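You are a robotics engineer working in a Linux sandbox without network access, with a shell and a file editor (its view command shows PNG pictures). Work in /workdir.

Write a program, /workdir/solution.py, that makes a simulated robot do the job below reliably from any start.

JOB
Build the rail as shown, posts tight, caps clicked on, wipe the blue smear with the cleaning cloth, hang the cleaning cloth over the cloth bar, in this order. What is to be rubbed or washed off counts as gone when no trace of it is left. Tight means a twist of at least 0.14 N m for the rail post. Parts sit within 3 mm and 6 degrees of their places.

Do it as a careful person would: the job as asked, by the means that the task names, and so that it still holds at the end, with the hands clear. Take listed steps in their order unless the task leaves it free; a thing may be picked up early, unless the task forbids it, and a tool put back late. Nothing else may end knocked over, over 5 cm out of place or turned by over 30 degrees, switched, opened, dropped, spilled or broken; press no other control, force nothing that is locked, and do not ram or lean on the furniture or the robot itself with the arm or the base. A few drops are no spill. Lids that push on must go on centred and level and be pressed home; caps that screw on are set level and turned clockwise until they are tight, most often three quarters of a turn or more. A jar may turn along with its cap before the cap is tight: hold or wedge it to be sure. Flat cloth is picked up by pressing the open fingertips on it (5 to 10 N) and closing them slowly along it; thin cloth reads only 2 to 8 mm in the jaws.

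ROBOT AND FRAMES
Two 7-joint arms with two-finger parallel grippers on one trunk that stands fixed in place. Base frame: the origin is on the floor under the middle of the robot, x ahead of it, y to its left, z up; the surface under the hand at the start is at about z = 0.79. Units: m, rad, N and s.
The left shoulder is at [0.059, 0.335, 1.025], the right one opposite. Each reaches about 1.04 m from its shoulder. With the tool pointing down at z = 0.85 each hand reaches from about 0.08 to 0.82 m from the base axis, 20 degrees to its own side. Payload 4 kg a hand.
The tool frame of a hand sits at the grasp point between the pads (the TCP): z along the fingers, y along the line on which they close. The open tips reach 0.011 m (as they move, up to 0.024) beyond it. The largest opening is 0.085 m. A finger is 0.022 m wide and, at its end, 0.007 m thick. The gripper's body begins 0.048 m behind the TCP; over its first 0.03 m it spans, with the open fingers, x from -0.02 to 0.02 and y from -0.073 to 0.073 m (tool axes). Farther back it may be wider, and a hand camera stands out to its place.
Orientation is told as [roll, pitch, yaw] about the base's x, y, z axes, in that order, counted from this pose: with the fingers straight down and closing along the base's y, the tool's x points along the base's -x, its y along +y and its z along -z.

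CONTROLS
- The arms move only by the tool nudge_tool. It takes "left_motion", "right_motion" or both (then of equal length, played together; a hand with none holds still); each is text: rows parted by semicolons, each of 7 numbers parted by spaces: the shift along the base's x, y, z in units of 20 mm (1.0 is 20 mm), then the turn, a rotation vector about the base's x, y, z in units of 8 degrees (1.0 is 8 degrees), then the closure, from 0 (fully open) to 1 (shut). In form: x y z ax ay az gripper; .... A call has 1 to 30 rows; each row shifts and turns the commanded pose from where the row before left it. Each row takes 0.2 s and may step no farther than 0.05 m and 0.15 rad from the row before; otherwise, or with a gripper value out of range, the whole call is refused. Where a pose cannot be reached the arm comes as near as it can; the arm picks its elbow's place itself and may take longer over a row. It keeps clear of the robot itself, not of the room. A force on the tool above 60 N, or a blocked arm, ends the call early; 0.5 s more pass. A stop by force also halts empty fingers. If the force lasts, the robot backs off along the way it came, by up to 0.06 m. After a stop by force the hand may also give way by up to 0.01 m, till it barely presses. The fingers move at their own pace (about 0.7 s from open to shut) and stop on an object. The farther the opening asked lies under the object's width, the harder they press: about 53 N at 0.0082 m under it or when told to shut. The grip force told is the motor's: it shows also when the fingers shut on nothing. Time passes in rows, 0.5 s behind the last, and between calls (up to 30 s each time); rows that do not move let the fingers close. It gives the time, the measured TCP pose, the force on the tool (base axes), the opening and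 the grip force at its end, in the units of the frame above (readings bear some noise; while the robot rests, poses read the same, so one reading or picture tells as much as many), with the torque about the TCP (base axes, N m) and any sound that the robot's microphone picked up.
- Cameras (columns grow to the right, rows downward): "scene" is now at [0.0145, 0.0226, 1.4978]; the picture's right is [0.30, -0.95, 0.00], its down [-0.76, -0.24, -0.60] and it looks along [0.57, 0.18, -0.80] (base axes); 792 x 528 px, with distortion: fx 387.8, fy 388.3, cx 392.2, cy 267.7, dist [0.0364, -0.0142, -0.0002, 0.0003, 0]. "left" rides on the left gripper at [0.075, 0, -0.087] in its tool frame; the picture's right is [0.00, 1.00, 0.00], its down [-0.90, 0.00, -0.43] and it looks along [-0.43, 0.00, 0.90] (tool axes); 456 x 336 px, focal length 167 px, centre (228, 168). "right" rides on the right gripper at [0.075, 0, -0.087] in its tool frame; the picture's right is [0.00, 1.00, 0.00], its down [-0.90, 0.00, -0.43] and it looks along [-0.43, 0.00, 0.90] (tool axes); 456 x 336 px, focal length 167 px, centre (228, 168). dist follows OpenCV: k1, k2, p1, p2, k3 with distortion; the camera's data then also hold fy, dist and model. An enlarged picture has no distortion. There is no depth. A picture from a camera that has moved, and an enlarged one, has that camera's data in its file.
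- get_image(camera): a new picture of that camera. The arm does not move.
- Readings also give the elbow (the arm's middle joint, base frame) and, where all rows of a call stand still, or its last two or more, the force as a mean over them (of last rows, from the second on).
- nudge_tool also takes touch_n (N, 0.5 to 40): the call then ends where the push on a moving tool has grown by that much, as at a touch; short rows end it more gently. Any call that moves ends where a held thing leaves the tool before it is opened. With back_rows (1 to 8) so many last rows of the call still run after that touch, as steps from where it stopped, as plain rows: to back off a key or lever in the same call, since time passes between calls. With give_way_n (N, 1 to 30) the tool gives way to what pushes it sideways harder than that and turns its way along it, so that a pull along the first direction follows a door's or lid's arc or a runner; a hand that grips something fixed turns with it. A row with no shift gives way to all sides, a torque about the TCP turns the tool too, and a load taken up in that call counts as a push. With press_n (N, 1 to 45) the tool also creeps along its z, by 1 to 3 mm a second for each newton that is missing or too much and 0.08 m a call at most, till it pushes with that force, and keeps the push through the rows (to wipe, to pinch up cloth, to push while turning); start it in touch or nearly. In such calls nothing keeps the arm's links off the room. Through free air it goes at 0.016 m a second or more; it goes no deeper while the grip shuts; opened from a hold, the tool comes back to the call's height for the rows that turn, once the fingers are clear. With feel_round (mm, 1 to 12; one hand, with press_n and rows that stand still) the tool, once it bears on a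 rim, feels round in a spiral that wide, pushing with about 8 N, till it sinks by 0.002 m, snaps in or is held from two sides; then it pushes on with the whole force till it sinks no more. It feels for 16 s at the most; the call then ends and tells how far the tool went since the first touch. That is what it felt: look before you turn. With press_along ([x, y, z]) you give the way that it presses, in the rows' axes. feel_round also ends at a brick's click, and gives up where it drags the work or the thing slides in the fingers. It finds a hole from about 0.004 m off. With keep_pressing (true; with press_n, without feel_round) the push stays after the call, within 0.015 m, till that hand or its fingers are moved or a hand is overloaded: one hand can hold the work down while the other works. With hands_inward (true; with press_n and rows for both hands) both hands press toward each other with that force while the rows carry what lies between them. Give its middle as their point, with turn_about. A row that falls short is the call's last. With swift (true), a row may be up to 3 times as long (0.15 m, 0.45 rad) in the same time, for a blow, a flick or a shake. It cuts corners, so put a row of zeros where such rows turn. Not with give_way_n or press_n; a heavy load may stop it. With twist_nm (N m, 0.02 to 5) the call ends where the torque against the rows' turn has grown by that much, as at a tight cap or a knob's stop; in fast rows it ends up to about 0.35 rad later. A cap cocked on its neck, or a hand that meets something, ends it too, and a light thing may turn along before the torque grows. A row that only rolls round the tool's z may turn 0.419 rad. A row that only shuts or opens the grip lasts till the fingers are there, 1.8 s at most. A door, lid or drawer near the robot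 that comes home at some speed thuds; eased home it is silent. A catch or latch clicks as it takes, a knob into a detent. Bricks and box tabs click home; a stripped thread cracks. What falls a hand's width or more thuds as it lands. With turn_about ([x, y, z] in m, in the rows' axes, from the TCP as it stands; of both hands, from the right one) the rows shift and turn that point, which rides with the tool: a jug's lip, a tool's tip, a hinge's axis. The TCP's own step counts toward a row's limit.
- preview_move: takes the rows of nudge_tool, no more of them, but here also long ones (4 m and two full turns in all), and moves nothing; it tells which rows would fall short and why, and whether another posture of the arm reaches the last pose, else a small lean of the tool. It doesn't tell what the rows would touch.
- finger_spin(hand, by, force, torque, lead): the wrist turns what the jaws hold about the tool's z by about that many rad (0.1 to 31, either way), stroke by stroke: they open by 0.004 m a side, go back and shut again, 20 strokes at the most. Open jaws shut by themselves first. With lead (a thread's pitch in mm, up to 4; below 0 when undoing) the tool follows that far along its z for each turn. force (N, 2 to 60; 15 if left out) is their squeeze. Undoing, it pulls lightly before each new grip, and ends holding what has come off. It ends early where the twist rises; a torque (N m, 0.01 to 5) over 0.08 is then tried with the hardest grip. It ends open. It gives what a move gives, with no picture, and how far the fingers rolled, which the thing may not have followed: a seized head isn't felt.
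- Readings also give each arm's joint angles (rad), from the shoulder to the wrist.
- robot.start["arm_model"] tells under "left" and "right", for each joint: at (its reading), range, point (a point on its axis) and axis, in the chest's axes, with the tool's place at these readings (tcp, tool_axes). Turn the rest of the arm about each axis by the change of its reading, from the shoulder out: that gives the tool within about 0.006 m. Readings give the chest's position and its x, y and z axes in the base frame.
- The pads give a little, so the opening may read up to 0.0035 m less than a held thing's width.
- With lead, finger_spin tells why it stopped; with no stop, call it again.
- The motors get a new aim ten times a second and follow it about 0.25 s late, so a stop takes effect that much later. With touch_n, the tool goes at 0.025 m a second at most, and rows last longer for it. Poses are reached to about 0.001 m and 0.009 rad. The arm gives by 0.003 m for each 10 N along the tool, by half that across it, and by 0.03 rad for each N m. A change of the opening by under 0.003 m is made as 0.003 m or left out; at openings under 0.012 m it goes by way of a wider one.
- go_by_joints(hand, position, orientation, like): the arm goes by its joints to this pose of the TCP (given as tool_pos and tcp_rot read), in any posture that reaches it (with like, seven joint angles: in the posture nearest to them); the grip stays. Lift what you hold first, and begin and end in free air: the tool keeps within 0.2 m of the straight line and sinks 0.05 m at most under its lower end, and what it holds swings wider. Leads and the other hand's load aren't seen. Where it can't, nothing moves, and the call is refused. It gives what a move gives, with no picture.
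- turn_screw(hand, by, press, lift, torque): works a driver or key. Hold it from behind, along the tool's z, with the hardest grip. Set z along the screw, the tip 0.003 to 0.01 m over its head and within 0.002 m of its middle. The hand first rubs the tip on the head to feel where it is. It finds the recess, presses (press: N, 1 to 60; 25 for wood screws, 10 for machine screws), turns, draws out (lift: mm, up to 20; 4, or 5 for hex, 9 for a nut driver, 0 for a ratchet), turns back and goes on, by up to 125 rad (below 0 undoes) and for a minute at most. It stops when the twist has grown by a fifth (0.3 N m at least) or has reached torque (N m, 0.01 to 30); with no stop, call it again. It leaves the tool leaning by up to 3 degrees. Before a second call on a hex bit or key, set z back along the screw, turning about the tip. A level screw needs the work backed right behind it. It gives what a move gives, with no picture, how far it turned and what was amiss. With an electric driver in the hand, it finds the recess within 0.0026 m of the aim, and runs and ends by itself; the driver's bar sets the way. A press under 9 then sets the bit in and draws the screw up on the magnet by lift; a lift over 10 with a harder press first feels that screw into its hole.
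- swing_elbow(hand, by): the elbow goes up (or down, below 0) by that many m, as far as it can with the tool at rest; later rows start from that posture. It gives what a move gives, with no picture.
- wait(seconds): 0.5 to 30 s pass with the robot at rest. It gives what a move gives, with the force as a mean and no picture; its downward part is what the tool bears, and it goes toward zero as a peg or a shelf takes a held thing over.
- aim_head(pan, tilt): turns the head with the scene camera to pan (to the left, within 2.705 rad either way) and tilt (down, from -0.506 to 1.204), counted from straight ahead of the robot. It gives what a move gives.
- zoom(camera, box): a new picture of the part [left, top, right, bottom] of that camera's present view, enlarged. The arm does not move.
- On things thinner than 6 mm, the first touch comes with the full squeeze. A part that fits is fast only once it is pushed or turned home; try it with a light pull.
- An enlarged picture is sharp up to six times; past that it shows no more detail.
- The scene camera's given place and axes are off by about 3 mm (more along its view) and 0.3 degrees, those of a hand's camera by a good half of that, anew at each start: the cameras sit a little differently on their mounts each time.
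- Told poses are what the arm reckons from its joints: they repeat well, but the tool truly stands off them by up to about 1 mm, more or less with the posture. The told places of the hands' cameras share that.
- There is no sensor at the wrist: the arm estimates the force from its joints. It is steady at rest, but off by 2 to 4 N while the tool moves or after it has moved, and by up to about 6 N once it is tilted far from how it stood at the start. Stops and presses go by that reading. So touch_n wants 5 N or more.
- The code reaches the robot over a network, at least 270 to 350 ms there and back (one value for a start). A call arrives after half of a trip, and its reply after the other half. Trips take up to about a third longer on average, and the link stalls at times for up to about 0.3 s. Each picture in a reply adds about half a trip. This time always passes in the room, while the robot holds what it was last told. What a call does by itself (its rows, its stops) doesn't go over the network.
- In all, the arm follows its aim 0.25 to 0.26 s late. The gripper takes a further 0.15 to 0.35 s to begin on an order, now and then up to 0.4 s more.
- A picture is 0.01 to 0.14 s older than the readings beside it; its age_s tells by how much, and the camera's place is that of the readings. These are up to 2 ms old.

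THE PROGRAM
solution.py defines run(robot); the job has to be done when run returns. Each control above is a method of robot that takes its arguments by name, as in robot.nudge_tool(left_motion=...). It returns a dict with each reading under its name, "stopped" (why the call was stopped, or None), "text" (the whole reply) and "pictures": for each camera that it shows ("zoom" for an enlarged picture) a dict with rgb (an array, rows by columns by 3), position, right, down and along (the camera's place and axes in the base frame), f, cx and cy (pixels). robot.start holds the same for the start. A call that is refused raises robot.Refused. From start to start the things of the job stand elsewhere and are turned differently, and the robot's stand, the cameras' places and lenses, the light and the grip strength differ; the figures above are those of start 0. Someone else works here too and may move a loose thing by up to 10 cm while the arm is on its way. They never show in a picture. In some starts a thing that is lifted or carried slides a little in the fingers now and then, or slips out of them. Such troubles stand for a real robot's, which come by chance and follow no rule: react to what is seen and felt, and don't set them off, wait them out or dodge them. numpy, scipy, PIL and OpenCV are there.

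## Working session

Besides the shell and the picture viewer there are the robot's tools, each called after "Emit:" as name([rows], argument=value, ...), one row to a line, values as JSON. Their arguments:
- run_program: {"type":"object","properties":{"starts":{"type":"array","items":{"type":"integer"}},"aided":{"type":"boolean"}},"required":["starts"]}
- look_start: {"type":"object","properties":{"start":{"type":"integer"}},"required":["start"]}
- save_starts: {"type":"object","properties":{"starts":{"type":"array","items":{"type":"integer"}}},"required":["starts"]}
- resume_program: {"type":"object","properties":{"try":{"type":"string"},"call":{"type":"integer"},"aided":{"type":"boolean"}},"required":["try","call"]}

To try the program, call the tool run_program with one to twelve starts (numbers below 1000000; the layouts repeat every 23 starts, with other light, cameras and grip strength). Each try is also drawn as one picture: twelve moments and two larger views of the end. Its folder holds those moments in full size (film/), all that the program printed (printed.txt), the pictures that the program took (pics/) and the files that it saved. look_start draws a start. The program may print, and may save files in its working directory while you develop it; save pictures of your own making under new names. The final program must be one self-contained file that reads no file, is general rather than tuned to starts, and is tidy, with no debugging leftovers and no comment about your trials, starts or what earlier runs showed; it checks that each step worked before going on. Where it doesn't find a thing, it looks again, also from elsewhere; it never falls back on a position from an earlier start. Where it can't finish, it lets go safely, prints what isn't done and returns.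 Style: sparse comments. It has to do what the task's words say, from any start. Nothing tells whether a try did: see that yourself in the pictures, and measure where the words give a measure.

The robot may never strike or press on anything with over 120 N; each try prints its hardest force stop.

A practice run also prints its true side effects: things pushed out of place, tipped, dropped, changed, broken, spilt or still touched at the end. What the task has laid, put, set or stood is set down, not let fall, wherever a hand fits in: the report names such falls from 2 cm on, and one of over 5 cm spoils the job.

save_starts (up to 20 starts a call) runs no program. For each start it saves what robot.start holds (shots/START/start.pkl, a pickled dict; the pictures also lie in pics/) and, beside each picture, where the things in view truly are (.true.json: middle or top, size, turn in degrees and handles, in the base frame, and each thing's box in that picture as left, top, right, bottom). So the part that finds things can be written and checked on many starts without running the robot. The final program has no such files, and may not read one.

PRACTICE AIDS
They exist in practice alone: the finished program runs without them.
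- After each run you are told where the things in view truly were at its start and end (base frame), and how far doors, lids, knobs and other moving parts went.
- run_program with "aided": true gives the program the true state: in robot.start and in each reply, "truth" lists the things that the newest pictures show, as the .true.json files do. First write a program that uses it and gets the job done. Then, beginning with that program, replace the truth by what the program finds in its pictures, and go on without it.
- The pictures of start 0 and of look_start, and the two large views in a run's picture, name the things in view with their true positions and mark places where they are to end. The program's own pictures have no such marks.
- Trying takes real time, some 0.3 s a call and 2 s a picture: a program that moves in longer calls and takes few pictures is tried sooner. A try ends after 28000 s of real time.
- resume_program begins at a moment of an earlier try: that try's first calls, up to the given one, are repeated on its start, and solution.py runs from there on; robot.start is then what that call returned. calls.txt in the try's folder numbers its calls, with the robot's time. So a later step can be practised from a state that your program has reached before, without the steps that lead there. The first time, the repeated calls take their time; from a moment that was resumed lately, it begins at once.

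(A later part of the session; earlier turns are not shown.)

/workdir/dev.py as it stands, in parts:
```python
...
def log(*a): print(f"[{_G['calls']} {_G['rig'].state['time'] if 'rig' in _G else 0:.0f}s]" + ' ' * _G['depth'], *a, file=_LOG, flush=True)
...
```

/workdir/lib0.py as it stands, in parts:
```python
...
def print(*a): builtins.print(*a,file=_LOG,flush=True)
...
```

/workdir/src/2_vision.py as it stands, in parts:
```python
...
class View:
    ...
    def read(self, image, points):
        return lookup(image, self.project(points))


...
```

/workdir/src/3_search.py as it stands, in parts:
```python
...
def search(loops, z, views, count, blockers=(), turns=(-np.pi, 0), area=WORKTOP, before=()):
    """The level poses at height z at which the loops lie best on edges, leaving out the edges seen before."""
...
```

```bash
cd /workdir && cat src/2_vision.py src/3_search.py; cat dev.py; cat chk.py; cat ed.py
```

```text
# ---------------------------------------------------------------- pictures and model fitting

Fit = namedtuple("Fit", "pose quality support evidence")
AIM_DOUBT = 0.001


class View:
    """An undistorted picture with its camera, and the parts of the robot that may block it."""

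    def __init__(self, picture, correction, blockers):
        self.rgb, self.blockers, self.correction = picture["rgb"], blockers, correction
        axes = np.column_stack([picture[k] for k in ("right", "down", "along")])
        self.told = frame(picture["position"], turn(rotvec(axes)))
        self.f = np.array([picture["f"], picture.get("fy", picture["f"])])
        self.centre = np.array([picture["cx"], picture["cy"]]) - 0.5
        self.tone = cv2.GaussianBlur(np.sqrt(self.rgb.astype(np.float32) + 4), (0, 0), 0.9)

    @property
    def pose(self):
        return self.told @ self.correction

    @property
    def eye(self):
        return self.pose[:3, 3]

    def project(self, points):
        local = apply(inverse(self.pose), points)
        return self.centre + self.f * local[..., :2] / np.maximum(local[..., 2:], 1e-3)

    def shows(self, points, blockers=()):
        uv, eye = self.project(points), self.eye
        seen = ((uv > 2) & (uv < np.array(self.rgb.shape[1::-1]) - 3)).all(-1)
        for solid in self.blockers:
            doubt = min(0.008, 0.12 * solid.half.max()) * np.linalg.norm(solid.pose[:3, 3] - eye)
            seen[seen] = ~solid.hides(eye, points[seen], doubt)
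        for solid in blockers:
            seen[seen] = ~solid.hides(eye, points[seen])
        return seen

    def read(self, image, points):
        return lookup(image, self.project(points))


def lookup(image, uv):
    return cv2.remap(image, uv.astype(np.float32), None, cv2.INTER_LINEAR, borderMode=cv2.BORDER_REPLICATE)


def outline(shape, pose, view, blockers=(), spacing=5.0):
    """Points on the edges of a shape that the view should show, and their normals in the picture."""
    loops = [apply(pose, loop) for loop, side in shape.rims
             if side * unit(view.eye - apply(pose, loop[0])) @ pose[:3, 2] > 0.15]
    for cloud in shape.hulls:
        cloud = apply(pose, cloud)
        loops.append(cloud[cv2.convexHull(view.project(cloud).astype(np.float32), returnPoints=False)[:, 0]])
    points, normals = [np.zeros((0, 3))], [np.zeros((0, 2))]
    for loop in loops:
        loop = np.vstack([loop, loop[:1]])
        steps = np.diff(view.project(loop), axis=0)
        run = np.concatenate([[0], np.cumsum(np.minimum(np.linalg.norm(steps, axis=1), 1500))])
        at = np.arange(spacing / 2, run[-1], spacing)
        points.append(np.column_stack([np.interp(at, run, loop[:, k]) for k in range(3)]))
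        normals.append(unit(steps[np.searchsorted(run, at) - 1])[:, ::-1] * (1, -1))
    points, normals = np.vstack(points), np.vstack(normals)
    seen = view.shows(points, blockers)
    for solid in shape.at(pose) if len(shape.solids) > 1 else ():
        seen &= ~solid.hides(view.eye, points, -0.0004)
    return points[seen], normals[seen]


class Edges:
    """The picture's edges that lie within reach of a shape's outline; offsets are metres at the shape."""

    def __init__(self, shape, pose, view, reach, blockers=()):
        self.points, normals = outline(shape, pose, view, blockers)
        self.local = apply(inverse(view.pose), self.points)
        self.pixel = self.local[:, 2] / view.f[0]
        self.slope = np.column_stack([normals, -(normals * self.local[:, :2]).sum(1) / self.local[:, 2]])
        self.gradient = self.slope @ view.pose[:3, :3].T
        self.offsets = self.strength = np.zeros((0, 6))
        if not len(self.points):
            return
        half = int(np.clip(reach / np.median(self.pixel), 6, 70))
        across = np.arange(-half - 2, half + 3)
        uv = view.project(self.points)[:, None] + across[:, None] * normals[:, None]
        along = normals[:, None, ::-1] * (1, -1)
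        profile = sum(lookup(view.tone, uv + k * along) for k in (-2.5, -1.25, 0, 1.25, 2.5))
        step = np.linalg.norm(profile[:, 2:] - profile[:, :-2], axis=2)
        before, peak, after = step[:, :-2], step[:, 1:-1], step[:, 2:]
        floor = 3.5 * np.percentile(step, 30) + 0.15
        strength = np.where((peak > before) & (peak >= after), peak ** 2 / (peak ** 2 + floor ** 2), 0)
        strength *= np.sqrt(peak / (ndimage.maximum_filter1d(peak, 9, axis=1) + 1e-6))
        place = across[2:-2] + 0.5 * (before - after) / np.minimum(before - 2 * peak + after, -1e-6)
        best = np.argsort(-strength, axis=1)[:, :6]
        self.strength = np.take_along_axis(strength, best, 1)
        self.offsets = np.clip(np.take_along_axis(place, best, 1), -99, 99) * self.pixel[:, None]

    def jacobian(self, about):
        """Change of the offsets with a shift and turn of the shape in the given frame."""
        axes = about[:3, :3]
        return np.hstack([self.gradient @ axes, np.cross(self.points - about[:3, 3], self.gradient) @ axes])


def descend(changes, widths, jacobian, offsets, strength, spread, so_far):
    """Pull each of several trial changes onto the edges near it; gives them with each point's match."""
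    outer = (jacobian[:, :, None] * jacobian[:, None]).reshape(len(jacobian), -1)
    for width in widths:
        miss = offsets[:, None] - (changes @ jacobian.T).astype(np.float32)
        matches = strength[:, None] / (1 + miss * miss / np.float32(3 * width ** 2)) ** 2
        match, share = matches.max(0), matches * matches
        pull = (match * (share * miss).sum(0) / (share.sum(0) + 1e-20)) @ jacobian - 9 * (changes + so_far) / spread ** 2
        stiffness = (match @ outer).reshape(-1, len(spread), len(spread)) + np.diag(9 / spread ** 2)
        changes = changes + np.linalg.solve(stiffness, pull[..., None])[..., 0]
    return changes, match


def solve(jacobian, edges, spread, so_far, explore):
    """The change of the unknowns that lays most of the outline on edges, and how well each point then lies on one."""
    fine = np.maximum(1.1 * np.concatenate([e.pixel for e in edges]), 0.0004)[:, None]
    offsets = np.ascontiguousarray((np.vstack([e.offsets for e in edges]) / fine).T, np.float32)
    strength = np.ascontiguousarray(np.vstack([e.strength for e in edges]).T, np.float32)
    jacobian, best = jacobian / fine, np.zeros((4, len(spread)))
    rng = np.random.default_rng(len(fine))
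    for scale in (1.0, 0.6, 0.3) if explore else ():
        some = np.sort(rng.permutation(len(fine))[:300])
        trials = np.vstack([best, np.repeat(best, 15, 0) + explore * scale * spread * rng.standard_normal((60, len(spread)))])
        trials, match = descend(trials, (4, 3, 2, 1.5, 1.5, 1.2, 1.2), jacobian[some], offsets.take(some, 1),
                                strength.take(some, 1), spread, so_far)
        best = trials[np.argsort(0.002 * (((trials + so_far) / spread) ** 2).sum(1) - match.mean(1))[:4]]
    best, match = descend(best[:1], (1.5, 1.2, 1, 1, 1, 1), jacobian, offsets, strength, spread, so_far)
    return best[0], match[0]


def fit(shape, pose, views, spread, about=None, blockers=()):
    """Refine a pose on the views' edges. spread: its doubt in x, y, z and about them, in the frame `about`."""
    about = frame(apply(pose, shape.middle)) if about is None else about
    size = np.linalg.norm(apply(pose, shape.corners) - about[:3, 3], axis=1).max()
    # Each camera place may be a little off, so each gets a small shift of its own.
    eyes, eye_of = np.unique(np.reshape([view.eye.round(2) for view in views], (-1, 3)), axis=0, return_inverse=True)
    slack = np.repeat(AIM_DOUBT * np.linalg.norm(eyes - about[:3, 3], axis=1), 3)
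    spread, so_far = np.concatenate([np.maximum(spread, 1e-5), slack]), np.zeros(6 + len(slack))
    for explore in (1.0, 0.7, 0.3, 0):
        reach = 0.002 + 2 * explore * np.hypot(spread[:3].max(), size * spread[3:6].max())
        edges = [Edges(shape, shifted(pose, so_far[6 + 3 * k:9 + 3 * k]), view, reach, blockers)
                 for view, k in zip(views, eye_of.ravel())]
        if sum(len(e.points) for e in edges) < 15:
            return Fit(pose, 0.0, 0.0, 0.0)
        rows = [np.hstack([e.jacobian(about), np.kron(np.eye(len(eyes))[k], e.gradient)])
                for e, k in zip(edges, eye_of.ravel())]
        change, match = solve(np.vstack(rows), edges, spread, so_far, explore)
        moved = about @ frame(change[:3], turn(change[3:6]))
        pose, about = moved @ inverse(about) @ pose, frame(moved[:3, 3], about[:3, :3])
        so_far += change
    # The quality is that of the worst-supported axis, so a long thing can't pass on its long edges alone.
    bearing = (np.vstack([e.gradient for e in edges]) @ pose[:3, :3]) ** 2
    quality = ((match @ bearing + 5 * match.mean()) / (bearing.sum(0) + 5)).min()
    return Fit(pose, float(quality), float(match.mean()), float((match - 0.3).sum()))


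def fit_camera(things, views, spread, loose=False):
    """Correct the camera that took the views, in place; with loose, the things' places are fitted along."""
    poses = [pose for _, pose in things]
    spread = np.concatenate([spread] + [np.array([0.004, 0.004, 0.02]) * (1 if loose else 0.03)] * len(things))
    so_far = np.zeros(len(spread))
    for explore in (1.0, 0.4, 0, 0):
        edges, rows = [], []
        for view, k in itertools.product(views, range(len(things))):
            others = [s for j, (shape, _) in enumerate(things) if j != k for s in shape.at(poses[j])]
            found = Edges(things[k][0], poses[k], view, 0.003 + 4 * explore * spread[0], others)
            row = np.zeros((len(found.points), len(spread)))
            row[:, :3], row[:, 3:6] = -found.slope, -np.cross(found.local, found.slope)
            row[:, 6 + 3 * k:9 + 3 * k] = found.jacobian(frame(poses[k][:3, 3]))[:, [0, 1, 5]]
            edges.append(found)
            rows.append(row)
        change, match = solve(np.vstack(rows), edges, spread, so_far, explore)
        views[0].correction[:] = views[0].correction @ frame(change[:3], turn(change[3:6]))
        poses = [frame(pose[:3, 3] + (dx, dy, 0), turn(angle * Z) @ pose[:3, :3])
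                 for pose, (dx, dy, angle) in zip(poses, change[6:].reshape(-1, 3))]
        so_far += change
    return poses, float(match.mean())


# ---------------------------------------------------------------- searching the counter

CELL = 0.002
WORKTOP = ((0.16, 0.76), (-0.48, 0.8))


def plan_grid(area, z):
    xs, ys = (np.arange(low, high, CELL) for low, high in area)
    return np.stack(np.broadcast_arrays(xs[:, None], ys[None], z), -1)


def plan_view(view, grid, blockers=()):
    """The picture as seen from above on a level grid, and where it shows that grid."""
    seen = view.shows(grid[1::3, 1::3], blockers).astype(np.uint8)
    seen = cv2.resize(seen, grid.shape[1::-1], interpolation=cv2.INTER_NEAREST)
    return view.read(view.tone, grid), ndimage.binary_erosion(seen, iterations=2, border_value=1)


def edge_field(views, grid, blockers):
    """Direction of the edges on a grid as a doubled angle, largest on a clear edge."""
    total, count = np.zeros(grid.shape[:2], np.complex64), 0.2
    for view in views:
        image, seen = plan_view(view, grid, blockers)
        if seen.any():
            field = ((cv2.Scharr(image, -1, 0, 1) + 1j * cv2.Scharr(image, -1, 1, 0)) ** 2).sum(-1)
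            size = np.abs(field)
            total -= seen * field / (ndimage.maximum_filter(size, 3) + 16 * np.percentile(size[seen], 30) + 1)
        count = count + seen
    return ndimage.gaussian_filter((total / count).astype(np.complex64), 0.7)


def peaks(score, count):
    rows, columns = np.nonzero((score == ndimage.maximum_filter(score, 15)) & (score > 0))
    order = np.argsort(-score[rows, columns])[:count]
    return list(zip(rows[order], columns[order]))


def search(loops, z, views, count, blockers=(), turns=(-np.pi, 0), area=WORKTOP, before=()):
    """The level poses at height z at which the loops lie best on edges, leaving out the edges seen before."""
    size = max(np.linalg.norm(loop[:, :2], axis=1).max() for loop in loops)
    grid = plan_grid([(low - size, high + size) for low, high in area], z + loops[0][0, 2])
    field = edge_field(views, grid, blockers) - edge_field(before, grid, blockers)
    padded = [fft.next_fast_len(n) for n in field.shape]
    spectrum = fft.fft2(field, padded)
    points, weights = [], []
    for loop in loops:
        corners = np.append(loop[:, 0] + 1j * loop[:, 1], loop[0, 0] + 1j * loop[0, 1]) / CELL
        at = np.linspace(0, len(loop), 960, endpoint=False)
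        points.append(np.interp(at, np.arange(len(corners)), corners))
        weights.append(np.exp(2j * np.angle(np.diff(corners)))[at.astype(int)])
    points, weights = np.concatenate(points), np.concatenate(weights)
    margin = int(size / CELL)
    inner = np.s_[margin:field.shape[0] - margin, margin:field.shape[1] - margin]
    best, best_angle = np.zeros((2,) + field[inner].shape)
    for angle in np.arange(turns[0], turns[1] + 1e-6, 2 * CELL / size):
        template, placed = np.zeros(padded, np.complex64), np.round(points * np.exp(1j * angle))
        np.add.at(template, (placed.real.astype(int), placed.imag.astype(int)), weights * np.exp(2j * angle))
        score = fft.ifft2(spectrum * fft.fft2(template).conj()).real[inner] / len(weights)
        best_angle[score > best] = angle
        best = np.maximum(best, score)
    return [frame(at_height(grid[inner][k], z), turn(best_angle[k] * Z)) for k in peaks(best, count)]


def standing_posts(views, count, blockers):
    """Places from which two upright edges rise, a post's width apart, to a round top."""
    top = COUNTER + BOARD_THICK / 2 + POST_BODY
    grid = plan_grid(WORKTOP, top)
    places, total = grid[..., 0] + 1j * grid[..., 1], 0
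    for view in views:
        field = edge_field([view], grid, blockers)
        field, nadir = np.dstack([field.real, field.imag]), view.eye[0] + 1j * view.eye[1]
        outward = np.exp(1j * np.angle(places - nadir))
        samples = [(places + POST_RADIUS * way, 1j * way) for way in np.exp(2j * np.pi * np.arange(12) / 12)]
        for z, side in itertools.product(np.linspace(COUNTER + 0.02, top, 8), (-1j, 1j)):
            shrink = (view.eye[2] - top) / (view.eye[2] - z)
            samples.append((nadir + (places + side * outward * POST_RADIUS - nadir) * shrink, outward))
        for place, way in samples:
            cell = (place - places[0, 0]) / CELL
            found = lookup(field, np.dstack([cell.imag, cell.real]))
            total = total + ((found[..., 0] - 1j * found[..., 1]) * way ** 2).real
    return [frame(grid[k] - POST_BODY * Z) for k in peaks(total, count)]


def dark_spots(views, count, blockers):
    """Places where something of a cap's size is darker than what surrounds it."""
    grid = plan_grid(WORKTOP, COUNTER + 0.013)
    total, seen_by = 0, 1.0
    for view in views:
        image, seen = plan_view(view, grid, blockers)
        light = np.log(image.mean(-1))
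        soft = cv2.GaussianBlur(light, (0, 0), 1.5)
        ring = np.sort([np.roll(soft, np.round(p[:2] / CELL).astype(int), (0, 1)) for p in circle(0.024, count=12)], 0)
        total = total + seen * np.clip(ring[1] - cv2.GaussianBlur(light, (0, 0), 3), -0.1, 0.3)
        seen_by = seen_by + seen
    return [frame(grid[k]) for k in peaks(cv2.GaussianBlur(total / seen_by, (0, 0), 1.5) - 0.02, count)]


def clutter(view, grid, blockers):
    """Low boxes round the things on a grid that stand out from the counter by their colour."""
    coloured = True
    for height in (0.003, 0.028):
        image, seen = plan_view(view, grid + height * Z, blockers)
        tone = cv2.GaussianBlur(2 * np.log(image), (0, 0), 1)
        coloured &= seen & (np.ptp(tone - np.median(tone, (0, 1)), axis=2) > 0.25)
    labels, count = ndimage.label(ndimage.binary_opening(coloured, iterations=3))
    outlines = [cv2.minAreaRect(grid[labels == k + 1][:, :2].astype(np.float32)) for k in range(count)]
    return [slab(*size, 0, 0.036).moved(frame((*middle, COUNTER), turn(np.radians(angle) * Z)))
            for middle, size, angle in outlines]


def streaks(start, end, radius):
    """The lines that light and shade draw along a lying rod."""
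    return [np.array([(start, y, 0), (end, y, 0)]) for y in np.linspace(-radius, radius, 7)]


def guesses(shape, views, blockers, before):
    """Poses at which the views may show a thing of this shape."""
    rest = COUNTER + BOARD_THICK
    if shape is CAP:
        return dark_spots(views, 14, blockers)
    if shape is POST:
        fallen = search(streaks(0, POST_BODY, POST_RADIUS), rest + 0.016, views, 3, blockers, before=before)
        return standing_posts(views, 5, blockers) + [pose @ frame(axes=turn(np.pi / 2 * Y)) for pose in fallen]
    if shape is BAR:
        eyes = [loop for loop, side in BAR.rims if side > 0]
        cradled = search(eyes + [rectangle(0.352, 2 * BAR_RADIUS, 0)], rest + 0.016, views, 3, blockers)
        fallen = search(streaks(-STUD_X, STUD_X, BAR_RADIUS), rest + 0.008, views, 3, blockers, before=before)
        return [pose for pair in zip(cradled, fallen) for pose in pair]
    return search([rectangle(0.26, TRAY_WIDTH, TRAY_HEIGHT)], rest, views, 5, blockers)


def slants(shape, pose, eye):
    """Poses of a long lying thing that look alike from one eye, with either end higher or lower."""
    half = shape.solids[0].half.max() * (Z if shape is POST else X)
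    ends = apply(pose, [shape.middle - half, shape.middle + half])
    for rises in itertools.product((-0.009, 0, 0.009, 0.018), repeat=2):
        a, b = ends + (eye - ends) * (rises / (eye - ends)[:, 2])[:, None]
        axes = turn(swing(ends[1] - ends[0], b - a)) @ pose[:3, :3]
        yield frame((a + b) / 2 - axes @ shape.middle, axes)


def recognise(shape, guess, views, blockers=()):
    """The best fit of a loose thing near a rough pose; a cap is tried every way up, a long thing at several slants."""
    tilt = {BAR: (0.2, 0.02, 0.02), TRAY: (0.05, 0.02, 0.02), POST: (0.03, 0.03, 0), CAP: (0.08, 0.08, 0)}[shape]

    def fitted(pose, doubt, tilt=tilt, model=shape):
        return fit(model, pose, views, (doubt,) * 3 + tilt, frame(apply(pose, shape.middle), pose[:3, :3]), blockers)

    def right_way_round(pose, mark):
        ways = [fitted(way, 0.001) for way in (pose, pose @ frame(2 * shape.middle, turn(np.pi * X)))]
        return max(ways, key=lambda way: fitted(way.pose, 0.0005, (0, 0, 0), mark).evidence)

    if shape is CAP:
        leans = [0 * X] + [lean * level(k * np.pi / 3) for lean in (0.6, 1.4) for k in range(6)]
        fits = [fitted(frame(guess[:3, 3], turn(lean)), 0.004, (0.25, 0.25, 0)) for lean in leans]
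        return right_way_round(max(fits, key=lambda found: found.evidence).pose, CAP_HOLE)
    fits = [fitted(guess, doubt) for doubt in (0.003, 0.005, 0.009)]
    has_fallen = shape is POST and guess[2, 2] < 0.5
    if views and (has_fallen or shape is not POST and max(found.quality for found in fits) < 0.5):
        fits += [fitted(pose, 0.005) for pose in slants(shape, guess, views[0].eye)]
        for doubt, rolls in ((0.009, (0, 0.8, 1.6, 2.4) if shape is BAR else (0,)), (0.004, (0,))):
            pose = max(fits, key=lambda found: found.quality + found.support).pose
            fits += [fitted(pose @ frame(axes=turn(roll * X)), doubt) for roll in rolls]
    best = max(fits, key=lambda found: found.quality + found.support)
    return right_way_round(best.pose, POST_PIN) if has_fallen else best


# ================================================================ DEV HARNESS
import pickle, time, traceback, sys, functools
np.set_printoptions(precision=4, suppress=True, linewidth=200)
_LOG = open('log.txt', 'w'); _G = {'n': 0, 'calls': 0, 'depth': 0}; _FITS = []; _VIEWS = []
def log(*a): print(f"[{_G['calls']} {_G['rig'].state['time'] if 'rig' in _G else 0:.0f}s]" + ' ' * _G['depth'], *a, file=_LOG, flush=True)
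def ps(p): return 'None' if p is None else f"({p[0,3]*1000:.1f} {p[1,3]*1000:.1f} {p[2,3]*1000:.1f} yaw {np.degrees(heading(p[:3,0])):.1f} tilt {np.degrees(angle_between(p[:3,2],Z)):.1f})"
def _short(a):
    if isinstance(a, np.ndarray) and a.shape == (4, 4): return ps(a)
    if isinstance(a, Part): return a.shape.name
    if isinstance(a, Shape): return a.name
    if isinstance(a, Handling): return f'{a.shape.name} w{a.width}'
    if isinstance(a, Fit): return f"{ps(a.pose)} q={a.quality:.2f}"
    if isinstance(a, (float, np.floating)): return f"{a:.4f}"
    if isinstance(a, (str, int, bool, np.bool_)) or a is None: return str(a)
    if isinstance(a, np.ndarray) and a.size < 10: return str(a).replace('\n', '')
    if isinstance(a, (tuple, list)) and len(a) < 7: return '[' + ' '.join(_short(x) for x in a) + ']'
    return '.'
def _trace(owner, name):
    f = owner[name] if isinstance(owner, dict) else getattr(owner, name)
    @functools.wraps(f)
    def g(*a, **k):
        log(name, *[x for x in map(_short, a) if x != '.']); _G['depth'] += 1; t = time.process_time()
        try:
            r = f(*a, **k)
            if r is not None: log('->', _short(r), f'cpu {time.process_time()-t:.1f}')
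            return r
        finally: _G['depth'] -= 1
    if isinstance(owner, dict): owner[name] = g
    else: setattr(owner, name, g)
def _vid(v):
    if not hasattr(v, 'n'):
        v.n = len(_VIEWS); _VIEWS.append((cv2.imencode('.png', v.rgb)[1], v.told, v.f, v.centre, [(s.pose, s.half, s.is_round) for s in v.blockers]))
    return v.n, v.correction.copy()
_fit = fit
def fit(shape, pose, views, spread, about=None, blockers=(), **k):
    r = _fit(shape, pose, views, spread, about, blockers, **k); who = sys._getframe(1).f_code.co_name
    if who not in ('fitted', 'candidates', '<genexpr>', '<listcomp>', '<lambda>') and not (who == 'recognise' and shape is CAP):
        _FITS.append(dict(who=who, shape=shape.name, nsolids=len(shape.solids), pose=pose, views=[_vid(v) for v in views], spread=spread, about=about, blockers=[(s.pose, s.half, s.is_round) for s in blockers], out=r.pose, q=r.quality))
        log(f'fit#{len(_FITS)-1} {who} {shape.name} v{len(views)} {ps(r.pose)} d={np.round((r.pose-pose)[:3,3]*1000,1)} q={r.quality:.2f}')
    return r
_recognise = recognise
def recognise(shape, guess, views, blockers=()):
    r = _recognise(shape, guess, views, blockers)
    if True:
        _FITS.append(dict(who='recognise', shape=shape.name, nsolids=1, pose=guess, views=[_vid(v) for v in views], spread=None, about=None, blockers=[(s.pose, s.half, s.is_round) for s in blockers], out=r.pose, q=r.quality))
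        log(f'fit#{len(_FITS)-1} recognise {shape.name} v{len(views)} {ps(r.pose)} q={r.quality:.2f}')
    return r
_cand = Workplace.candidates
def _c(self, part, views):
    _FITS.append(dict(who='candidates', shape=part.shape.name, nsolids=1, pose=None, views=[_vid(v) for v in views], spread=None, about=None, blockers=[(s.pose, s.half, s.is_round) for s in self.things(part)], out=None, q=0, basin=self.basin)); return _cand(self, part, views)
Workplace.candidates = _c
_cloth_on = cloth_on
def cloth_on(views, grid, blockers=()):
    r = _cloth_on(views, grid, blockers); keep('cloth', views, grid=grid.astype('f4'), pts=r)
    log(f'cloth#{len(_FITS)-1}', len(r), *((r.mean(0), r.min(0), r.max(0)) if len(r) else ())); return r
_blue = blueness
def blueness(*a):
    r = _blue(*a); log('blue', np.nanmax(r), np.isnan(r).mean()); return r
_call = Rig.call
def _logged(self, name, **k):
    _G['rig'] = self; r = _call(self, name, **k); _G['calls'] += 1
    if name not in ('zoom', 'get_image'):
        ex = [l for l in r['text'].split('\n') if l and not l.startswith(('left_', 'right_', 'chest', 'head', 'time', 'left joints allow', 'right joints allow', 'truth'))]
        h = k.get('hand') or ('left' if 'left_motion' in k else 'right'); H = self.hands[h]
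        log(f"~ {name[:5]} {h[0]} {ps(H.pose)} F{H.reading('ft_force')} w{H.opening:.4f} g{H.reading('grasp_force')} q{np.round(H.reading('joint angles'),1)} e{np.round(H.reading('elbow'),2)}", {a: b for a, b in k.items() if 'motion' not in a} or '')
        for l in ex: log('!', l[:150])
    return r
Rig.call = _logged
def _init(self, *a): Exception.__init__(self, *a); log('SETBACK', *a)
Setback.__init__ = _init
for _n in ('survey', 'inspect', 'locate', 'candidates', 'park'): _trace(Workplace, _n)
for _n in ('pick', 'insert', 'put_down', 'let_go', 'tighten', 'click', 'recover', 'misfit', 'height_over_seat'): _trace(Builder, _n)
for _n in ('wipe','find_cloth','take_cloth','drape','covers_bar','recover'): _trace(Cleaner, _n)
for _n in ('plan_grip', 'fit_camera'): _trace(globals(), _n)
_run = run
def run(robot):
    try: (globals().get('dev_run') or _run)(robot); log('FINISHED')
    except Exception: log('CRASH', traceback.format_exc()); raise
    finally: pickle.dump((_VIEWS, _FITS), open('fits.pkl', 'wb'))
def keep(tag, views, **k):
    _FITS.append(dict(who=tag, shape=CAP.name, nsolids=1, pose=None, views=[_vid(v) for v in views], spread=None, about=None, blockers=[], out=None, q=0, **k))
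def truth(rig, name): return [t for t in rig.state.get('truth', []) if t['name'] == name]
def fake(robot, foot, basin):
    place = Workplace(Rig(robot)); place.foot = foot; place.basin = basin; place.board = frame(basin[:3, 3] + (-0.365, 0.552, 0), turn(-np.pi / 2 * Z))
    for p in place.parts: p.pose, p.seated, p.fast = place.foot @ p.seat, True, True
    return place
import ast,builtins,sys,symtable
src=open('/workdir/solution.py').read()
top=symtable.symtable(src,'s','exec')
defined={s.get_name() for s in top.get_symbols() if s.is_assigned() or s.is_imported() or s.is_namespace()}
used=set()
def walk(t):
    for s in t.get_symbols():
        if s.is_referenced() and (s.is_global() or t is top):
            used.add(s.get_name())
            if s.get_name() not in defined and not hasattr(builtins,s.get_name()): print('UNDEFINED',s.get_name(),'in',t.get_name())
    for c in t.get_children(): walk(c)
walk(top)
if 'DEV HARNESS' not in src:
    print('unused:',sorted(defined-used-{'run'}))
    tree=ast.parse(src); attrs={n.attr for n in ast.walk(tree) if isinstance(n,ast.Attribute) and isinstance(n.ctx,ast.Load)}
    print('unused methods:',[f.name for c in ast.walk(tree) if isinstance(c,ast.ClassDef) for f in c.body if isinstance(f,ast.FunctionDef) and f.name not in attrs and not f.name.startswith('__')])
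    print('long lines:',[i+1 for i,l in enumerate(src.split('\n')) if len(l)>125])
def ed(f,*reps):
    import glob; f=glob.glob(f'/workdir/src/{f}*')[0] if isinstance(f,int) else f
    s=open(f).read()
    for a,b in zip(reps[::2],reps[1::2]):
        if '...' in a and a.count('\n')==0 and a not in s:
            x,y=a.split('...'); assert s.count(x)==1,(x,s.count(x)); i=s.index(x); j=s.index(y,i+1) if y else len(s); s=s[:i]+b+s[j:]
        else:
            assert s.count(a)==1,(a,s.count(a)); s=s.replace(a,b)
    open(f,'w').write(s)
```

```bash
cd /workdir && cat sb lg; ls runs | tail -30; grep -n "SETBACK" runs/028_start127/log.txt | head -20
```

```text
#!/bin/bash
for d in runs/$1_start*; do echo "== $d"; grep "FAULT\|SETBACK\|thud\|CRASH" $d/log.txt | sed 's/; the commanded.*//' | awk '{c=$1; $1="";$2=""; if($0==p){n++} else {if(p!="")print pc p (n>1?" x" n:""); p=$0; pc=c; n=1}} END{if(p!="")print pc p (n>1?" x" n:"")}' | sed 's/SETBACK //' | cut -c1-110 | head -${2:-12}; done
#!/bin/bash
# lg run from to : compact log
sed -n "$2,$3p" runs/$1/log.txt | sed 's/ q\[[^]]*\]//; s/ F\[[^]]*\]//; s/ e\[[^]]*\]//; s/; the commanded.*//; s/ cpu .*//' | grep -v "misfit\|^\[[0-9]* [0-9]*s\] *-> \[(.*\[\[" | awk '{k=$3 $4 $5; if ($3=="~" && k==pk && $0 !~ /\{/) {last=$0; n++} else {if(n){print last " (x" n ")"}; n=0; print}; pk=k} END{if(n)print last}' | cut -c1-${4:-190}
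024_start3
024_start5
024_start7
025_start13
026_start104
026_start105
026_start106
026_start113
026_start19
026_start40
026_start92
026_start93
026_start94
026_start95
026_start97
026_start99
027_start19
027_start40
028_start115
028_start116
028_start117
028_start118
028_start120
028_start122
028_start127
028_start128
028_start129
028_start132
028_start136
028_start137
336:[349 729s]  SETBACK the left hand did not get where it was sent
345:[354 733s]  SETBACK the left hand did not get where it was sent
354:[359 738s]  SETBACK the left hand did not get where it was sent
363:[364 742s]  SETBACK the left hand did not get where it was sent
372:[369 746s]  SETBACK the left hand did not get where it was sent
```

```bash
cd /workdir && python3 - <<'E'
import re,glob,numpy as np
# joint statistics across the last batches
for d in sorted(glob.glob('runs/02[1278]_start*')):
    try: L=open(d+'/log.txt').read().split('\n')
    except: continue
    m=[]
    for i,l in enumerate(L):
        r=re.search(r' q\[([^\]]*)\]',l)
        if r and '~' in l:
            q=np.array(r.group(1).split(),float); m.append(q)
    m=np.array(m)
    sw=sum('~ swing' in l for l in L)
    print(d[5:], 'max|q1|',np.abs(m[:,0]).max(),'min q2',m[:,1].min(),'max|q3|',np.abs(m[:,2]).max(),'swings',sw)
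E
```

```text
021_start10 max|q1| 0.9 min q2 -0.3 max|q3| 1.5 swings 0
021_start11 max|q1| 3.1 min q2 -1.3 max|q3| 2.8 swings 3
021_start12 max|q1| 1.0 min q2 -0.5 max|q3| 1.3 swings 0
021_start13 max|q1| 1.0 min q2 -0.3 max|q3| 1.2 swings 0
021_start14 max|q1| 1.1 min q2 -0.4 max|q3| 1.5 swings 2
021_start15 max|q1| 1.5 min q2 -0.3 max|q3| 1.3 swings 3
021_start16 max|q1| 1.2 min q2 -0.3 max|q3| 1.5 swings 1
021_start18 max|q1| 0.9 min q2 -0.3 max|q3| 1.5 swings 0
021_start21 max|q1| 1.0 min q2 -0.3 max|q3| 1.7 swings 0
021_start22 max|q1| 1.0 min q2 -0.3 max|q3| 1.3 swings 0
021_start6 max|q1| 1.0 min q2 -0.3 max|q3| 1.3 swings 0
021_start7 max|q1| 0.9 min q2 -0.3 max|q3| 1.2 swings 0
022_start10 max|q1| 1.0 min q2 -0.3 max|q3| 1.5 swings 1
022_start11 max|q1| 1.1 min q2 -0.4 max|q3| 1.2 swings 1
022_start15 max|q1| 1.5 min q2 -0.3 max|q3| 1.5 swings 1
022_start16 max|q1| 1.0 min q2 -0.3 max|q3| 1.1 swings 0
022_start18 max|q1| 0.9 min q2 -0.3 max|q3| 1.3 swings 0
022_start19 max|q1| 3.1 min q2 -0.8 max|q3| 2.8 swings 15
022_start20 max|q1| 1.1 min q2 -0.3 max|q3| 1.5 swings 1
022_start4 max|q1| 2.4 min q2 -0.7 max|q3| 1.5 swings 0
022_start40 max|q1| 1.0 min q2 -0.3 max|q3| 1.5 swings 2
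022_start6 max|q1| 1.0 min q2 -0.3 max|q3| 1.3 swings 0
022_start8 max|q1| 1.1 min q2 -0.3 max|q3| 1.6 swings 0
022_start9 max|q1| 1.1 min q2 -0.3 max|q3| 1.5 swings 0
027_start19 max|q1| 1.0 min q2 -0.3 max|q3| 1.5 swings 0
027_start40 max|q1| 0.9 min q2 -0.3 max|q3| 1.5 swings 0
028_start115 max|q1| 1.1 min q2 -0.4 max|q3| 1.2 swings 0
028_start116 max|q1| 1.4 min q2 -0.3 max|q3| 1.0 swings 5
028_start117 max|q1| 1.1 min q2 -0.4 max|q3| 1.3 swings 0
028_start118 max|q1| 1.5 min q2 -0.3 max|q3| 1.5 swings 0
028_start120 max|q1| 1.7 min q2 -0.3 max|q3| 1.5 swings 0
028_start122 max|q1| 1.0 min q2 -0.3 max|q3| 1.3 swings 0
028_start127 max|q1| 3.1 min q2 -0.9 max|q3| 3.0 swings 2
028_start128 max|q1| 1.2 min q2 -0.3 max|q3| 1.3 swings 0
028_start129 max|q1| 1.2 min q2 -0.4 max|q3| 1.5 swings 0
028_start132 max|q1| 0.9 min q2 -0.3 max|q3| 1.5 swings 0
028_start136 max|q1| 1.1 min q2 -0.3 max|q3| 1.2 swings 0
028_start137 max|q1| 1.0 min q2 -0.3 max|q3| 1.3 swings 0
```

```bash
cd /workdir && sed -n 268,400p runs/028_start127/log.txt | sed 's/ F\[[^]]*\]//; s/; the commanded.*//' | grep -v "misfit" | cut -c1-200 | awk 'NR<75 || NR>100'
```

```text
[299 636s]  ~ nudge l (433.2 -56.6 1029.7 yaw -93.9 tilt 168.9) w0.0115 g47.4 q[ 0.9  0.5  0.3  1.3 -0.3  1.3  1.1] e[0.19 0.19 1.4 ] 
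[300 637s]  ~ nudge l (434.0 -57.3 1029.3 yaw -93.9 tilt 169.0) w0.0115 g48.0 q[ 0.9  0.5  0.3  1.3 -0.3  1.3  1.1] e[0.19 0.18 1.4 ] 
[301 638s]  ~ nudge l (433.8 -57.3 1029.0 yaw -93.9 tilt 168.9) w0.0115 g47.6 q[ 0.9  0.5  0.3  1.3 -0.3  1.3  1.1] e[0.19 0.18 1.4 ] 
[302 639s]  ~ nudge l (433.9 -57.3 1029.0 yaw -93.9 tilt 168.9) w0.0115 g48.3 q[ 0.9  0.5  0.3  1.3 -0.3  1.3  1.1] e[0.19 0.18 1.4 ] 
[303 640s]  ~ nudge l (433.4 -56.1 1028.5 yaw -94.5 tilt 169.1) w0.0115 g47.7 q[ 0.9  0.5  0.2  1.3 -0.3  1.3  1.1] e[0.19 0.19 1.4 ] 
[304 641s]  ~ nudge l (433.4 -56.1 1029.8 yaw -93.9 tilt 168.4) w0.0115 g47.6 q[ 0.9  0.5  0.2  1.3 -0.3  1.3  1.1] e[0.19 0.19 1.4 ] 
[305 642s]  ~ nudge l (433.6 -56.6 1028.9 yaw -93.9 tilt 169.0) w0.0115 g48.3 q[ 0.9  0.5  0.2  1.3 -0.3  1.3  1.1] e[0.19 0.18 1.4 ] 
[306 650s]  ~ nudge l (433.9 -57.8 1001.4 yaw -93.9 tilt 168.9) w0.0115 g47.8 q[ 0.9  0.5  0.2  1.4 -0.3  1.2  1.1] e[0.2  0.18 1.39] {'touch_n': 6.0}
[306 650s]  ! stopped in row 30 (left hand): the force on the tool changed by as much as was asked
[308 650s]  fit#40 measured rail foot v1 (433.6 -57.3 790.0 yaw -94.1 tilt 0.0) d=[ 0.2 -0.  -0. ] q=0.57
[312 650s]  fit_camera [[rail foot (433.6 -57.3 790.0 yaw -94.1 tilt 0.0)]] [. . . .] [0.001 0.001 0.001 0.002 0.002 0.002]
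[312 650s]   -> [[(433.6 -57.3 790.0 yaw -94.1 tilt 0.0)] 0.5722] cpu 0.2
[312 650s]   -> [(433.8 -56.9 1001.2 yaw -94.1 tilt 168.7) [[-0.0003 -0.0008  0.0008] [ 0.0004 -0.0009 -0.0005]]] cpu 0.0
[312 650s]  let_go
[313 654s]   ~ nudge l (433.9 -57.8 1001.4 yaw -93.9 tilt 168.8) w0.0283 g0.1 q[ 0.9  0.5  0.2  1.4 -0.3  1.2  1.1] e[0.2  0.18 1.39] 
[314 656s]   ~ nudge l (434.5 -47.3 1050.4 yaw -93.9 tilt 169.2) w0.0283 g0.0 q[ 0.8  0.5  0.2  1.3 -0.3  1.3  1.1] e[0.19 0.19 1.4 ] 
[314 656s] locate end cap
[314 656s]  inspect end cap (498.8 377.1 803.4 yaw 0.5 tilt 13.0)
[316 661s]   ~ nudge l (499.6 135.9 1089.5 yaw 21.6 tilt 179.8) w0.0283 g0.0 q[ 0.9  0.5  0.8  1.2 -0.3  1.6 -0.5] e[0.19 0.19 1.4 ] 
[318 665s]   ~ nudge l (360.2 458.0 1089.0 yaw 21.8 tilt 179.9) w0.0283 g0.1 q[ 0.5  0.   1.   1.7 -0.   1.4  0.1] e[0.08 0.33 1.44] 
[319 665s]   fit#41 recognise end cap v3 (498.6 377.1 803.2 yaw -4.2 tilt 25.8) q=0.75
[319 665s]   -> True cpu 1.1
[319 665s] pick end cap
[319 665s]  plan_grip left end cap w0.0246 (498.6 377.1 803.2 yaw 4.0 tilt 25.8)
[319 665s]   -> (504.0 377.5 820.6 yaw 4.0 tilt 162.8) cpu 1.0
[320 669s]  ~ nudge l (360.6 457.5 1089.1 yaw 21.8 tilt 179.9) w0.0403 g0.0 q[ 0.5  0.   0.9  1.7 -0.   1.4  0.1] e[0.08 0.33 1.44] 
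[321 672s]  ~ nudge l (518.5 379.0 868.3 yaw 4.1 tilt 162.5) w0.0403 g0.1 q[ 0.3  0.8  0.7  1.4 -0.4  1.4  0.4] e[0.37 0.25 1.3 ] 
[322 672s]  fit#42 pick end cap v1 (498.3 376.9 803.3 yaw 4.0 tilt 25.8) d=[-0.3 -0.2  0. ] q=0.74
[323 676s]  ~ nudge l (503.9 376.3 821.3 yaw 4.1 tilt 163.2) w0.0403 g0.1 q[ 0.3  0.9  0.7  1.5 -0.5  1.3  0.5] e[0.37 0.24 1.29] {'touch_n': 9.0}
[324 677s]  ~ nudge l (503.6 377.6 820.4 yaw 4.2 tilt 163.2) w0.0403 g0.0 q[ 0.3  0.9  0.7  1.5 -0.5  1.3  0.5] e[0.37 0.24 1.29] 
[325 678s]  ~ nudge l (503.6 377.6 820.5 yaw 4.2 tilt 163.2) w0.0248 g48.5 q[ 0.3  0.9  0.7  1.5 -0.5  1.3  0.5] e[0.37 0.24 1.29] 
[326 680s]  ~ nudge l (503.3 377.9 855.9 yaw 4.2 tilt 163.2) w0.0248 g48.0 q[ 0.3  0.8  0.7  1.5 -0.4  1.3  0.4] e[0.36 0.24 1.31] 
[326 680s] put_down
[327 682s]  ~ nudge l (438.1 408.1 855.6 yaw -0.2 tilt 179.7) w0.0248 g47.8 q[ 0.3  0.5  0.7  2.  -0.5  0.8  0.7] e[0.26 0.27 1.39] 
[328 686s]  ~ nudge l (438.4 408.4 826.4 yaw -0.2 tilt 179.6) w0.0248 g47.9 q[ 0.3  0.6  0.7  2.  -0.6  0.7  0.8] e[0.29 0.27 1.37] {'touch_n': 6.0}
[328 686s]  ! stopped in row 17 (left hand): the force on the tool changed by as much as was asked
[328 686s]  let_go
[329 688s]   ~ nudge l (438.4 408.4 826.4 yaw -0.2 tilt 179.6) w0.0407 g0.0 q[ 0.3  0.6  0.7  2.  -0.6  0.7  0.8] e[0.29 0.27 1.37] 
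[330 690s]   ~ nudge l (438.3 408.2 876.3 yaw -0.2 tilt 179.6) w0.0407 g0.1 q[ 0.3  0.5  0.8  2.  -0.4  0.9  0.7] e[0.25 0.27 1.39] 
[330 690s] locate end cap
[330 690s]  inspect end cap (438.2 408.3 808.4 yaw -0.5 tilt 9.2)
[332 692s]   ~ nudge l (438.2 408.2 1090.3 yaw 10.8 tilt 179.8) w0.0407 g0.1 q[ 0.5  0.2  0.9  1.5 -0.2  1.5  0.2] e[0.15 0.29 1.43] 
[334 696s]   ~ nudge l (230.4 527.9 1089.9 yaw 48.6 tilt 179.8) w0.0407 g0.0 q[ 0.4 -0.3  1.   1.8  0.2  1.5 -0.4] e[-0.05  0.39  1.43] 
[335 696s]   fit#43 recognise end cap v3 (437.4 408.5 806.4 yaw -0.0 tilt 0.6) q=0.85
[335 696s]   -> True cpu 1.1
[335 696s] pick end cap
[335 696s]  plan_grip left end cap w0.0246 (437.4 408.5 806.4 yaw -143.1 tilt 0.0)
[335 696s]   -> (436.4 412.0 824.2 yaw -75.0 tilt 168.5) cpu 2.3
[336 704s]  ~ nudge l (434.6 421.5 872.9 yaw -75.2 tilt 168.6) w0.0407 g0.1 q[ 1.9 -0.8  1.8  2.   0.8  1.   0.9] e[0.17 0.62 1.31] 
[337 708s]  ~ swing l (434.4 421.7 873.1 yaw -75.1 tilt 168.6) w0.0407 g0.2 q[ 2.5 -0.4  3.   2.  -0.2  0.8  1.9] e[0.22 0.41 1.41] {'hand': 'left', 'by': 0.3}
[337 708s]  ! left hand out of reach, approached as far as the arm can: row 1
[338 708s]  fit#44 pick end cap v1 (437.2 408.4 806.4 yaw -143.1 tilt 0.0) d=[-0.1 -0.1  0. ] q=0.83
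[339 711s]  ~ nudge l (435.2 411.5 823.8 yaw -75.2 tilt 168.6) w0.0407 g0.0 q[ 2.4 -0.6  2.7  2.   0.1  0.6  1.6] e[0.23 0.47 1.38] {'touch_n': 9.0}
[340 712s]  ~ nudge l (436.5 411.4 823.8 yaw -75.2 tilt 168.6) w0.0407 g0.1 q[ 2.4 -0.6  2.7  2.   0.1  0.6  1.6] e[0.23 0.47 1.38] 
[341 714s]  ~ nudge l (436.2 412.5 824.8 yaw -75.2 tilt 168.6) w0.0407 g0.1 q[ 2.4 -0.6  2.7  2.   0.1  0.6  1.6] e[0.23 0.47 1.38] 
[342 714s]  ~ nudge l (436.3 411.3 823.4 yaw -75.2 tilt 168.6) w0.0407 g0.0 q[ 2.4 -0.6  2.7  2.   0.1  0.6  1.6] e[0.23 0.47 1.38] 
[343 716s]  ~ nudge l (436.1 412.5 824.8 yaw -75.2 tilt 168.6) w0.0407 g0.0 q[ 2.4 -0.6  2.7  2.   0.1  0.6  1.6] e[0.23 0.47 1.38] 
[344 717s]  ~ nudge l (436.4 411.6 823.8 yaw -75.2 tilt 168.6) w0.0407 g0.0 q[ 2.4 -0.6  2.7  2.   0.1  0.6  1.6] e[0.23 0.47 1.38] 
[345 718s]  ~ nudge l (436.4 411.6 824.0 yaw -75.2 tilt 168.6) w0.0248 g47.7 q[ 2.4 -0.6  2.7  2.   0.1  0.6  1.6] e[0.23 0.47 1.38] 
[346 720s]  ~ nudge l (436.2 412.1 859.2 yaw -75.2 tilt 168.6) w0.0248 g47.8 q[ 2.3 -0.5  2.6  2.   0.1  0.7  1.6] e[0.21 0.46 1.4 ] 
[346 720s] insert end cap (418.6 -240.1 1024.0 yaw -56.1 tilt 168.6)
[347 727s]  ~ nudge l (397.9 -28.7 1028.1 yaw -62.7 tilt 168.2) w0.0248 g48.1 q[ 3.1 -0.8  1.5  1.6  0.9  1.4 -0.4] e[0.36 0.34 1.32] 
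[347 727s]  ! left hand out of reach, approached as far as the arm can: row 22 (row 22: joint 1 at its end (1 is at the shoulder); short by 0.011 m and 0.0 rad)
[348 728s]  ~ nudge l (398.3 -29.4 1028.0 yaw -62.8 tilt 168.2) w0.0248 g48.2 q[ 3.1 -0.7  1.6  1.6  0.8  1.3 -0.4] e[0.34 0.34 1.34] 
[348 728s]  ! left hand out of reach, approached as far as the arm can: row 1 (row 1: joint 1 at its end (1 is at the shoulder); short by 0.009 m and 0.0 rad)
[349 729s]  ~ nudge l (398.9 -30.5 1029.1 yaw -62.3 tilt 167.7) w0.0248 g48.3 q[ 3.1 -0.7  1.6  1.6  0.8  1.3 -0.4] e[0.33 0.34 1.34] 
[349 729s]  ! left hand out of reach, approached as far as the arm can: row 1 (row 1: joint 1 at its end (1 is at the shoulder); short by 0.009 m and 0.0 rad)
[349 729s]  SETBACK the left hand did not get where it was sent
[349 729s] recover
[351 729s] insert end cap (418.7 -240.5 1023.6 yaw -56.1 tilt 169.2)
[352 731s]  ~ nudge l (400.5 -31.2 1029.9 yaw -62.2 tilt 167.7) w0.0248 g47.5 q[ 3.1 -0.7  1.6  1.6  0.8  1.3 -0.4] e[0.34 0.34 1.34] 
[352 731s]  ! left hand out of reach, approached as far as the arm can: row 1 (row 1: joint 1 at its end (1 is at the shoulder); short by 0.026 m and 0.017 rad)
[353 732s]  ~ nudge l (401.6 -31.9 1030.7 yaw -62.2 tilt 167.7) w0.0248 g47.5 q[ 3.1 -0.7  1.6  1.6  0.8  1.3 -0.4] e[0.34 0.34 1.34] 
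[353 732s]  ! left hand out of reach, approached as far as the arm can: row 1 (row 1: joint 1 at its end (1 is at the shoulder); short by 0.009 m and 0.0 rad)
[368 745s]  ! left hand out of reach, approached as far as the arm can: row 1 (row 1: joint 1 at its end (1 is at the shoulder); short by 0.009 m and 0.0 rad)
[369 746s]  ~ nudge l (413.0 -41.0 1039.0 yaw -59.7 tilt 165.3) w0.0248 g47.8 q[ 3.1 -0.7  1.6  1.5  0.8  1.3 -0.4] e[0.33 0.34 1.34] 
[369 746s]  ! left hand out of reach, approached as far as the arm can: row 1 (row 1: joint 1 at its end (1 is at the shoulder); short by 0.009 m and 0.0 rad)
[369 746s]  SETBACK the left hand did not get where it was sent
[369 746s] recover
[371 746s] put_down
[372 753s]  ~ nudge l (435.1 459.6 855.4 yaw -0.1 tilt 179.8) w0.0248 g48.1 q[ 2.  -0.9  1.9  2.   1.   1.1 -0.6] e[0.2  0.61 1.31] 
[373 756s]  ~ swing l (435.9 458.9 855.1 yaw -0.2 tilt 179.7) w0.0248 g47.8 q[ 2.5 -0.5  2.9  2.   0.2  0.7  0.2] e[0.23 0.42 1.4 ] {'hand': 'left', 'by': 0.3}
[373 756s]  ! left hand out of reach, approached as far as the arm can: row 1
[374 760s]  ~ nudge l (435.6 458.5 826.1 yaw -0.2 tilt 179.8) w0.0248 g48.0 q[ 2.4 -0.6  2.6  2.   0.4  0.7 -0. ] e[0.24 0.47 1.38] {'touch_n': 6.0}
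[374 760s]  ! stopped in row 17 (left hand): the force on the tool changed by as much as was asked
[374 760s]  let_go
[375 762s]   ~ nudge l (435.6 458.6 826.1 yaw -0.2 tilt 179.8) w0.0403 g0.0 q[ 2.4 -0.6  2.6  2.   0.4  0.7 -0. ] e[0.24 0.47 1.38] 
[376 764s]   ~ nudge l (435.2 458.9 876.7 yaw -0.2 tilt 179.8) w0.0403 g0.1 q[ 2.3 -0.5  2.6  2.   0.4  0.8  0. ] e[0.2  0.46 1.4 ] 
[376 764s] locate end cap
[376 764s]  inspect end cap (435.3 458.3 808.7 yaw -68.5 tilt 9.3)
[378 767s]   ~ nudge l (434.7 458.5 1090.1 yaw 18.3 tilt 179.8) w0.0403 g0.2 q[ 2.3 -0.2  2.5  1.5  0.1  1.4 -0.1] e[0.13 0.39 1.44] 
[380 769s]   ~ nudge l (435.8 458.2 1130.3 yaw 18.2 tilt 179.7) w0.0403 g0.1 q[ 2.3 -0.2  2.5  1.4  0.1  1.6 -0.1] e[0.13 0.38 1.44] 
[381 776s]   ~ go_by l (419.5 318.2 1129.7 yaw -2.8 tilt 179.7) w0.0403 g0.0 q[0.1 0.1 0.  1.5 0.  1.6 0. ] e[0.11 0.33 1.44] {'hand': 'left', 'position': [0.419, 0.31825, 1.13], 'like': [0, 0.2, 0, 1
[382 779s]   ~ nudge l (225.8 578.4 1090.0 yaw 55.6 tilt 179.5) w0.0403 g0.1 q[-0.4 -0.1  0.5  1.8  0.   1.4 -0. ] e[0.04 0.33 1.44] 
[383 779s]   fit#45 recognise end cap v3 (433.6 458.9 806.3 yaw -0.0 tilt 0.6) q=0.83
[383 779s]   -> True cpu 1.1
[383 779s] pick end cap
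[383 779s]  plan_grip left end cap w0.0246 (433.6 458.9 806.3 yaw -160.8 tilt 0.0)
[383 779s]   -> (431.8 462.1 824.1 yaw -60.0 tilt 168.5) cpu 2.2
[384 788s]  ~ nudge l (427.2 470.8 872.6 yaw -60.2 tilt 168.7) w0.0403 g0.0 q[-0.5  0.4  0.   2.  -0.3  0.8  1.8] e[0.21 0.42 1.41] 
[385 788s]  fit#46 pick end cap v1 (433.7 459.1 806.3 yaw -160.8 tilt 0.0) d=[0.2 0.2 0. ] q=0.83
[386 792s]  ~ nudge l (431.7 462.1 823.0 yaw -60.1 tilt 168.6) w0.0403 g0.0 q[-0.5  0.5 -0.   2.  -0.3  0.6  1.8] e[0.24 0.44 1.39] {'touch_n': 9.0}
[387 793s]  ~ nudge l (432.9 462.4 824.6 yaw -60.1 tilt 168.7) w0.0403 g0.0 q[-0.5  0.5 -0.   2.  -0.3  0.6  1.8] e[0.24 0.44 1.39] 
[388 794s]  ~ nudge l (431.9 462.0 824.2 yaw -60.1 tilt 168.6) w0.0403 g0.0 q[-0.5  0.5 -0.   2.  -0.3  0.6  1.8] e[0.24 0.44 1.39] 
[389 796s]  ~ nudge l (432.0 462.1 824.3 yaw -60.1 tilt 168.2) w0.0248 g47.9 q[-0.5  0.5 -0.   2.  -0.3  0.6  1.8] e[0.24 0.44 1.39] 
[390 798s]  ~ nudge l (431.6 462.0 859.2 yaw -60.1 tilt 168.2) w0.0248 g47.6 q[-0.5  0.5 -0.   2.  -0.3  0.7  1.8] e[0.22 0.43 1.4 ] 
```

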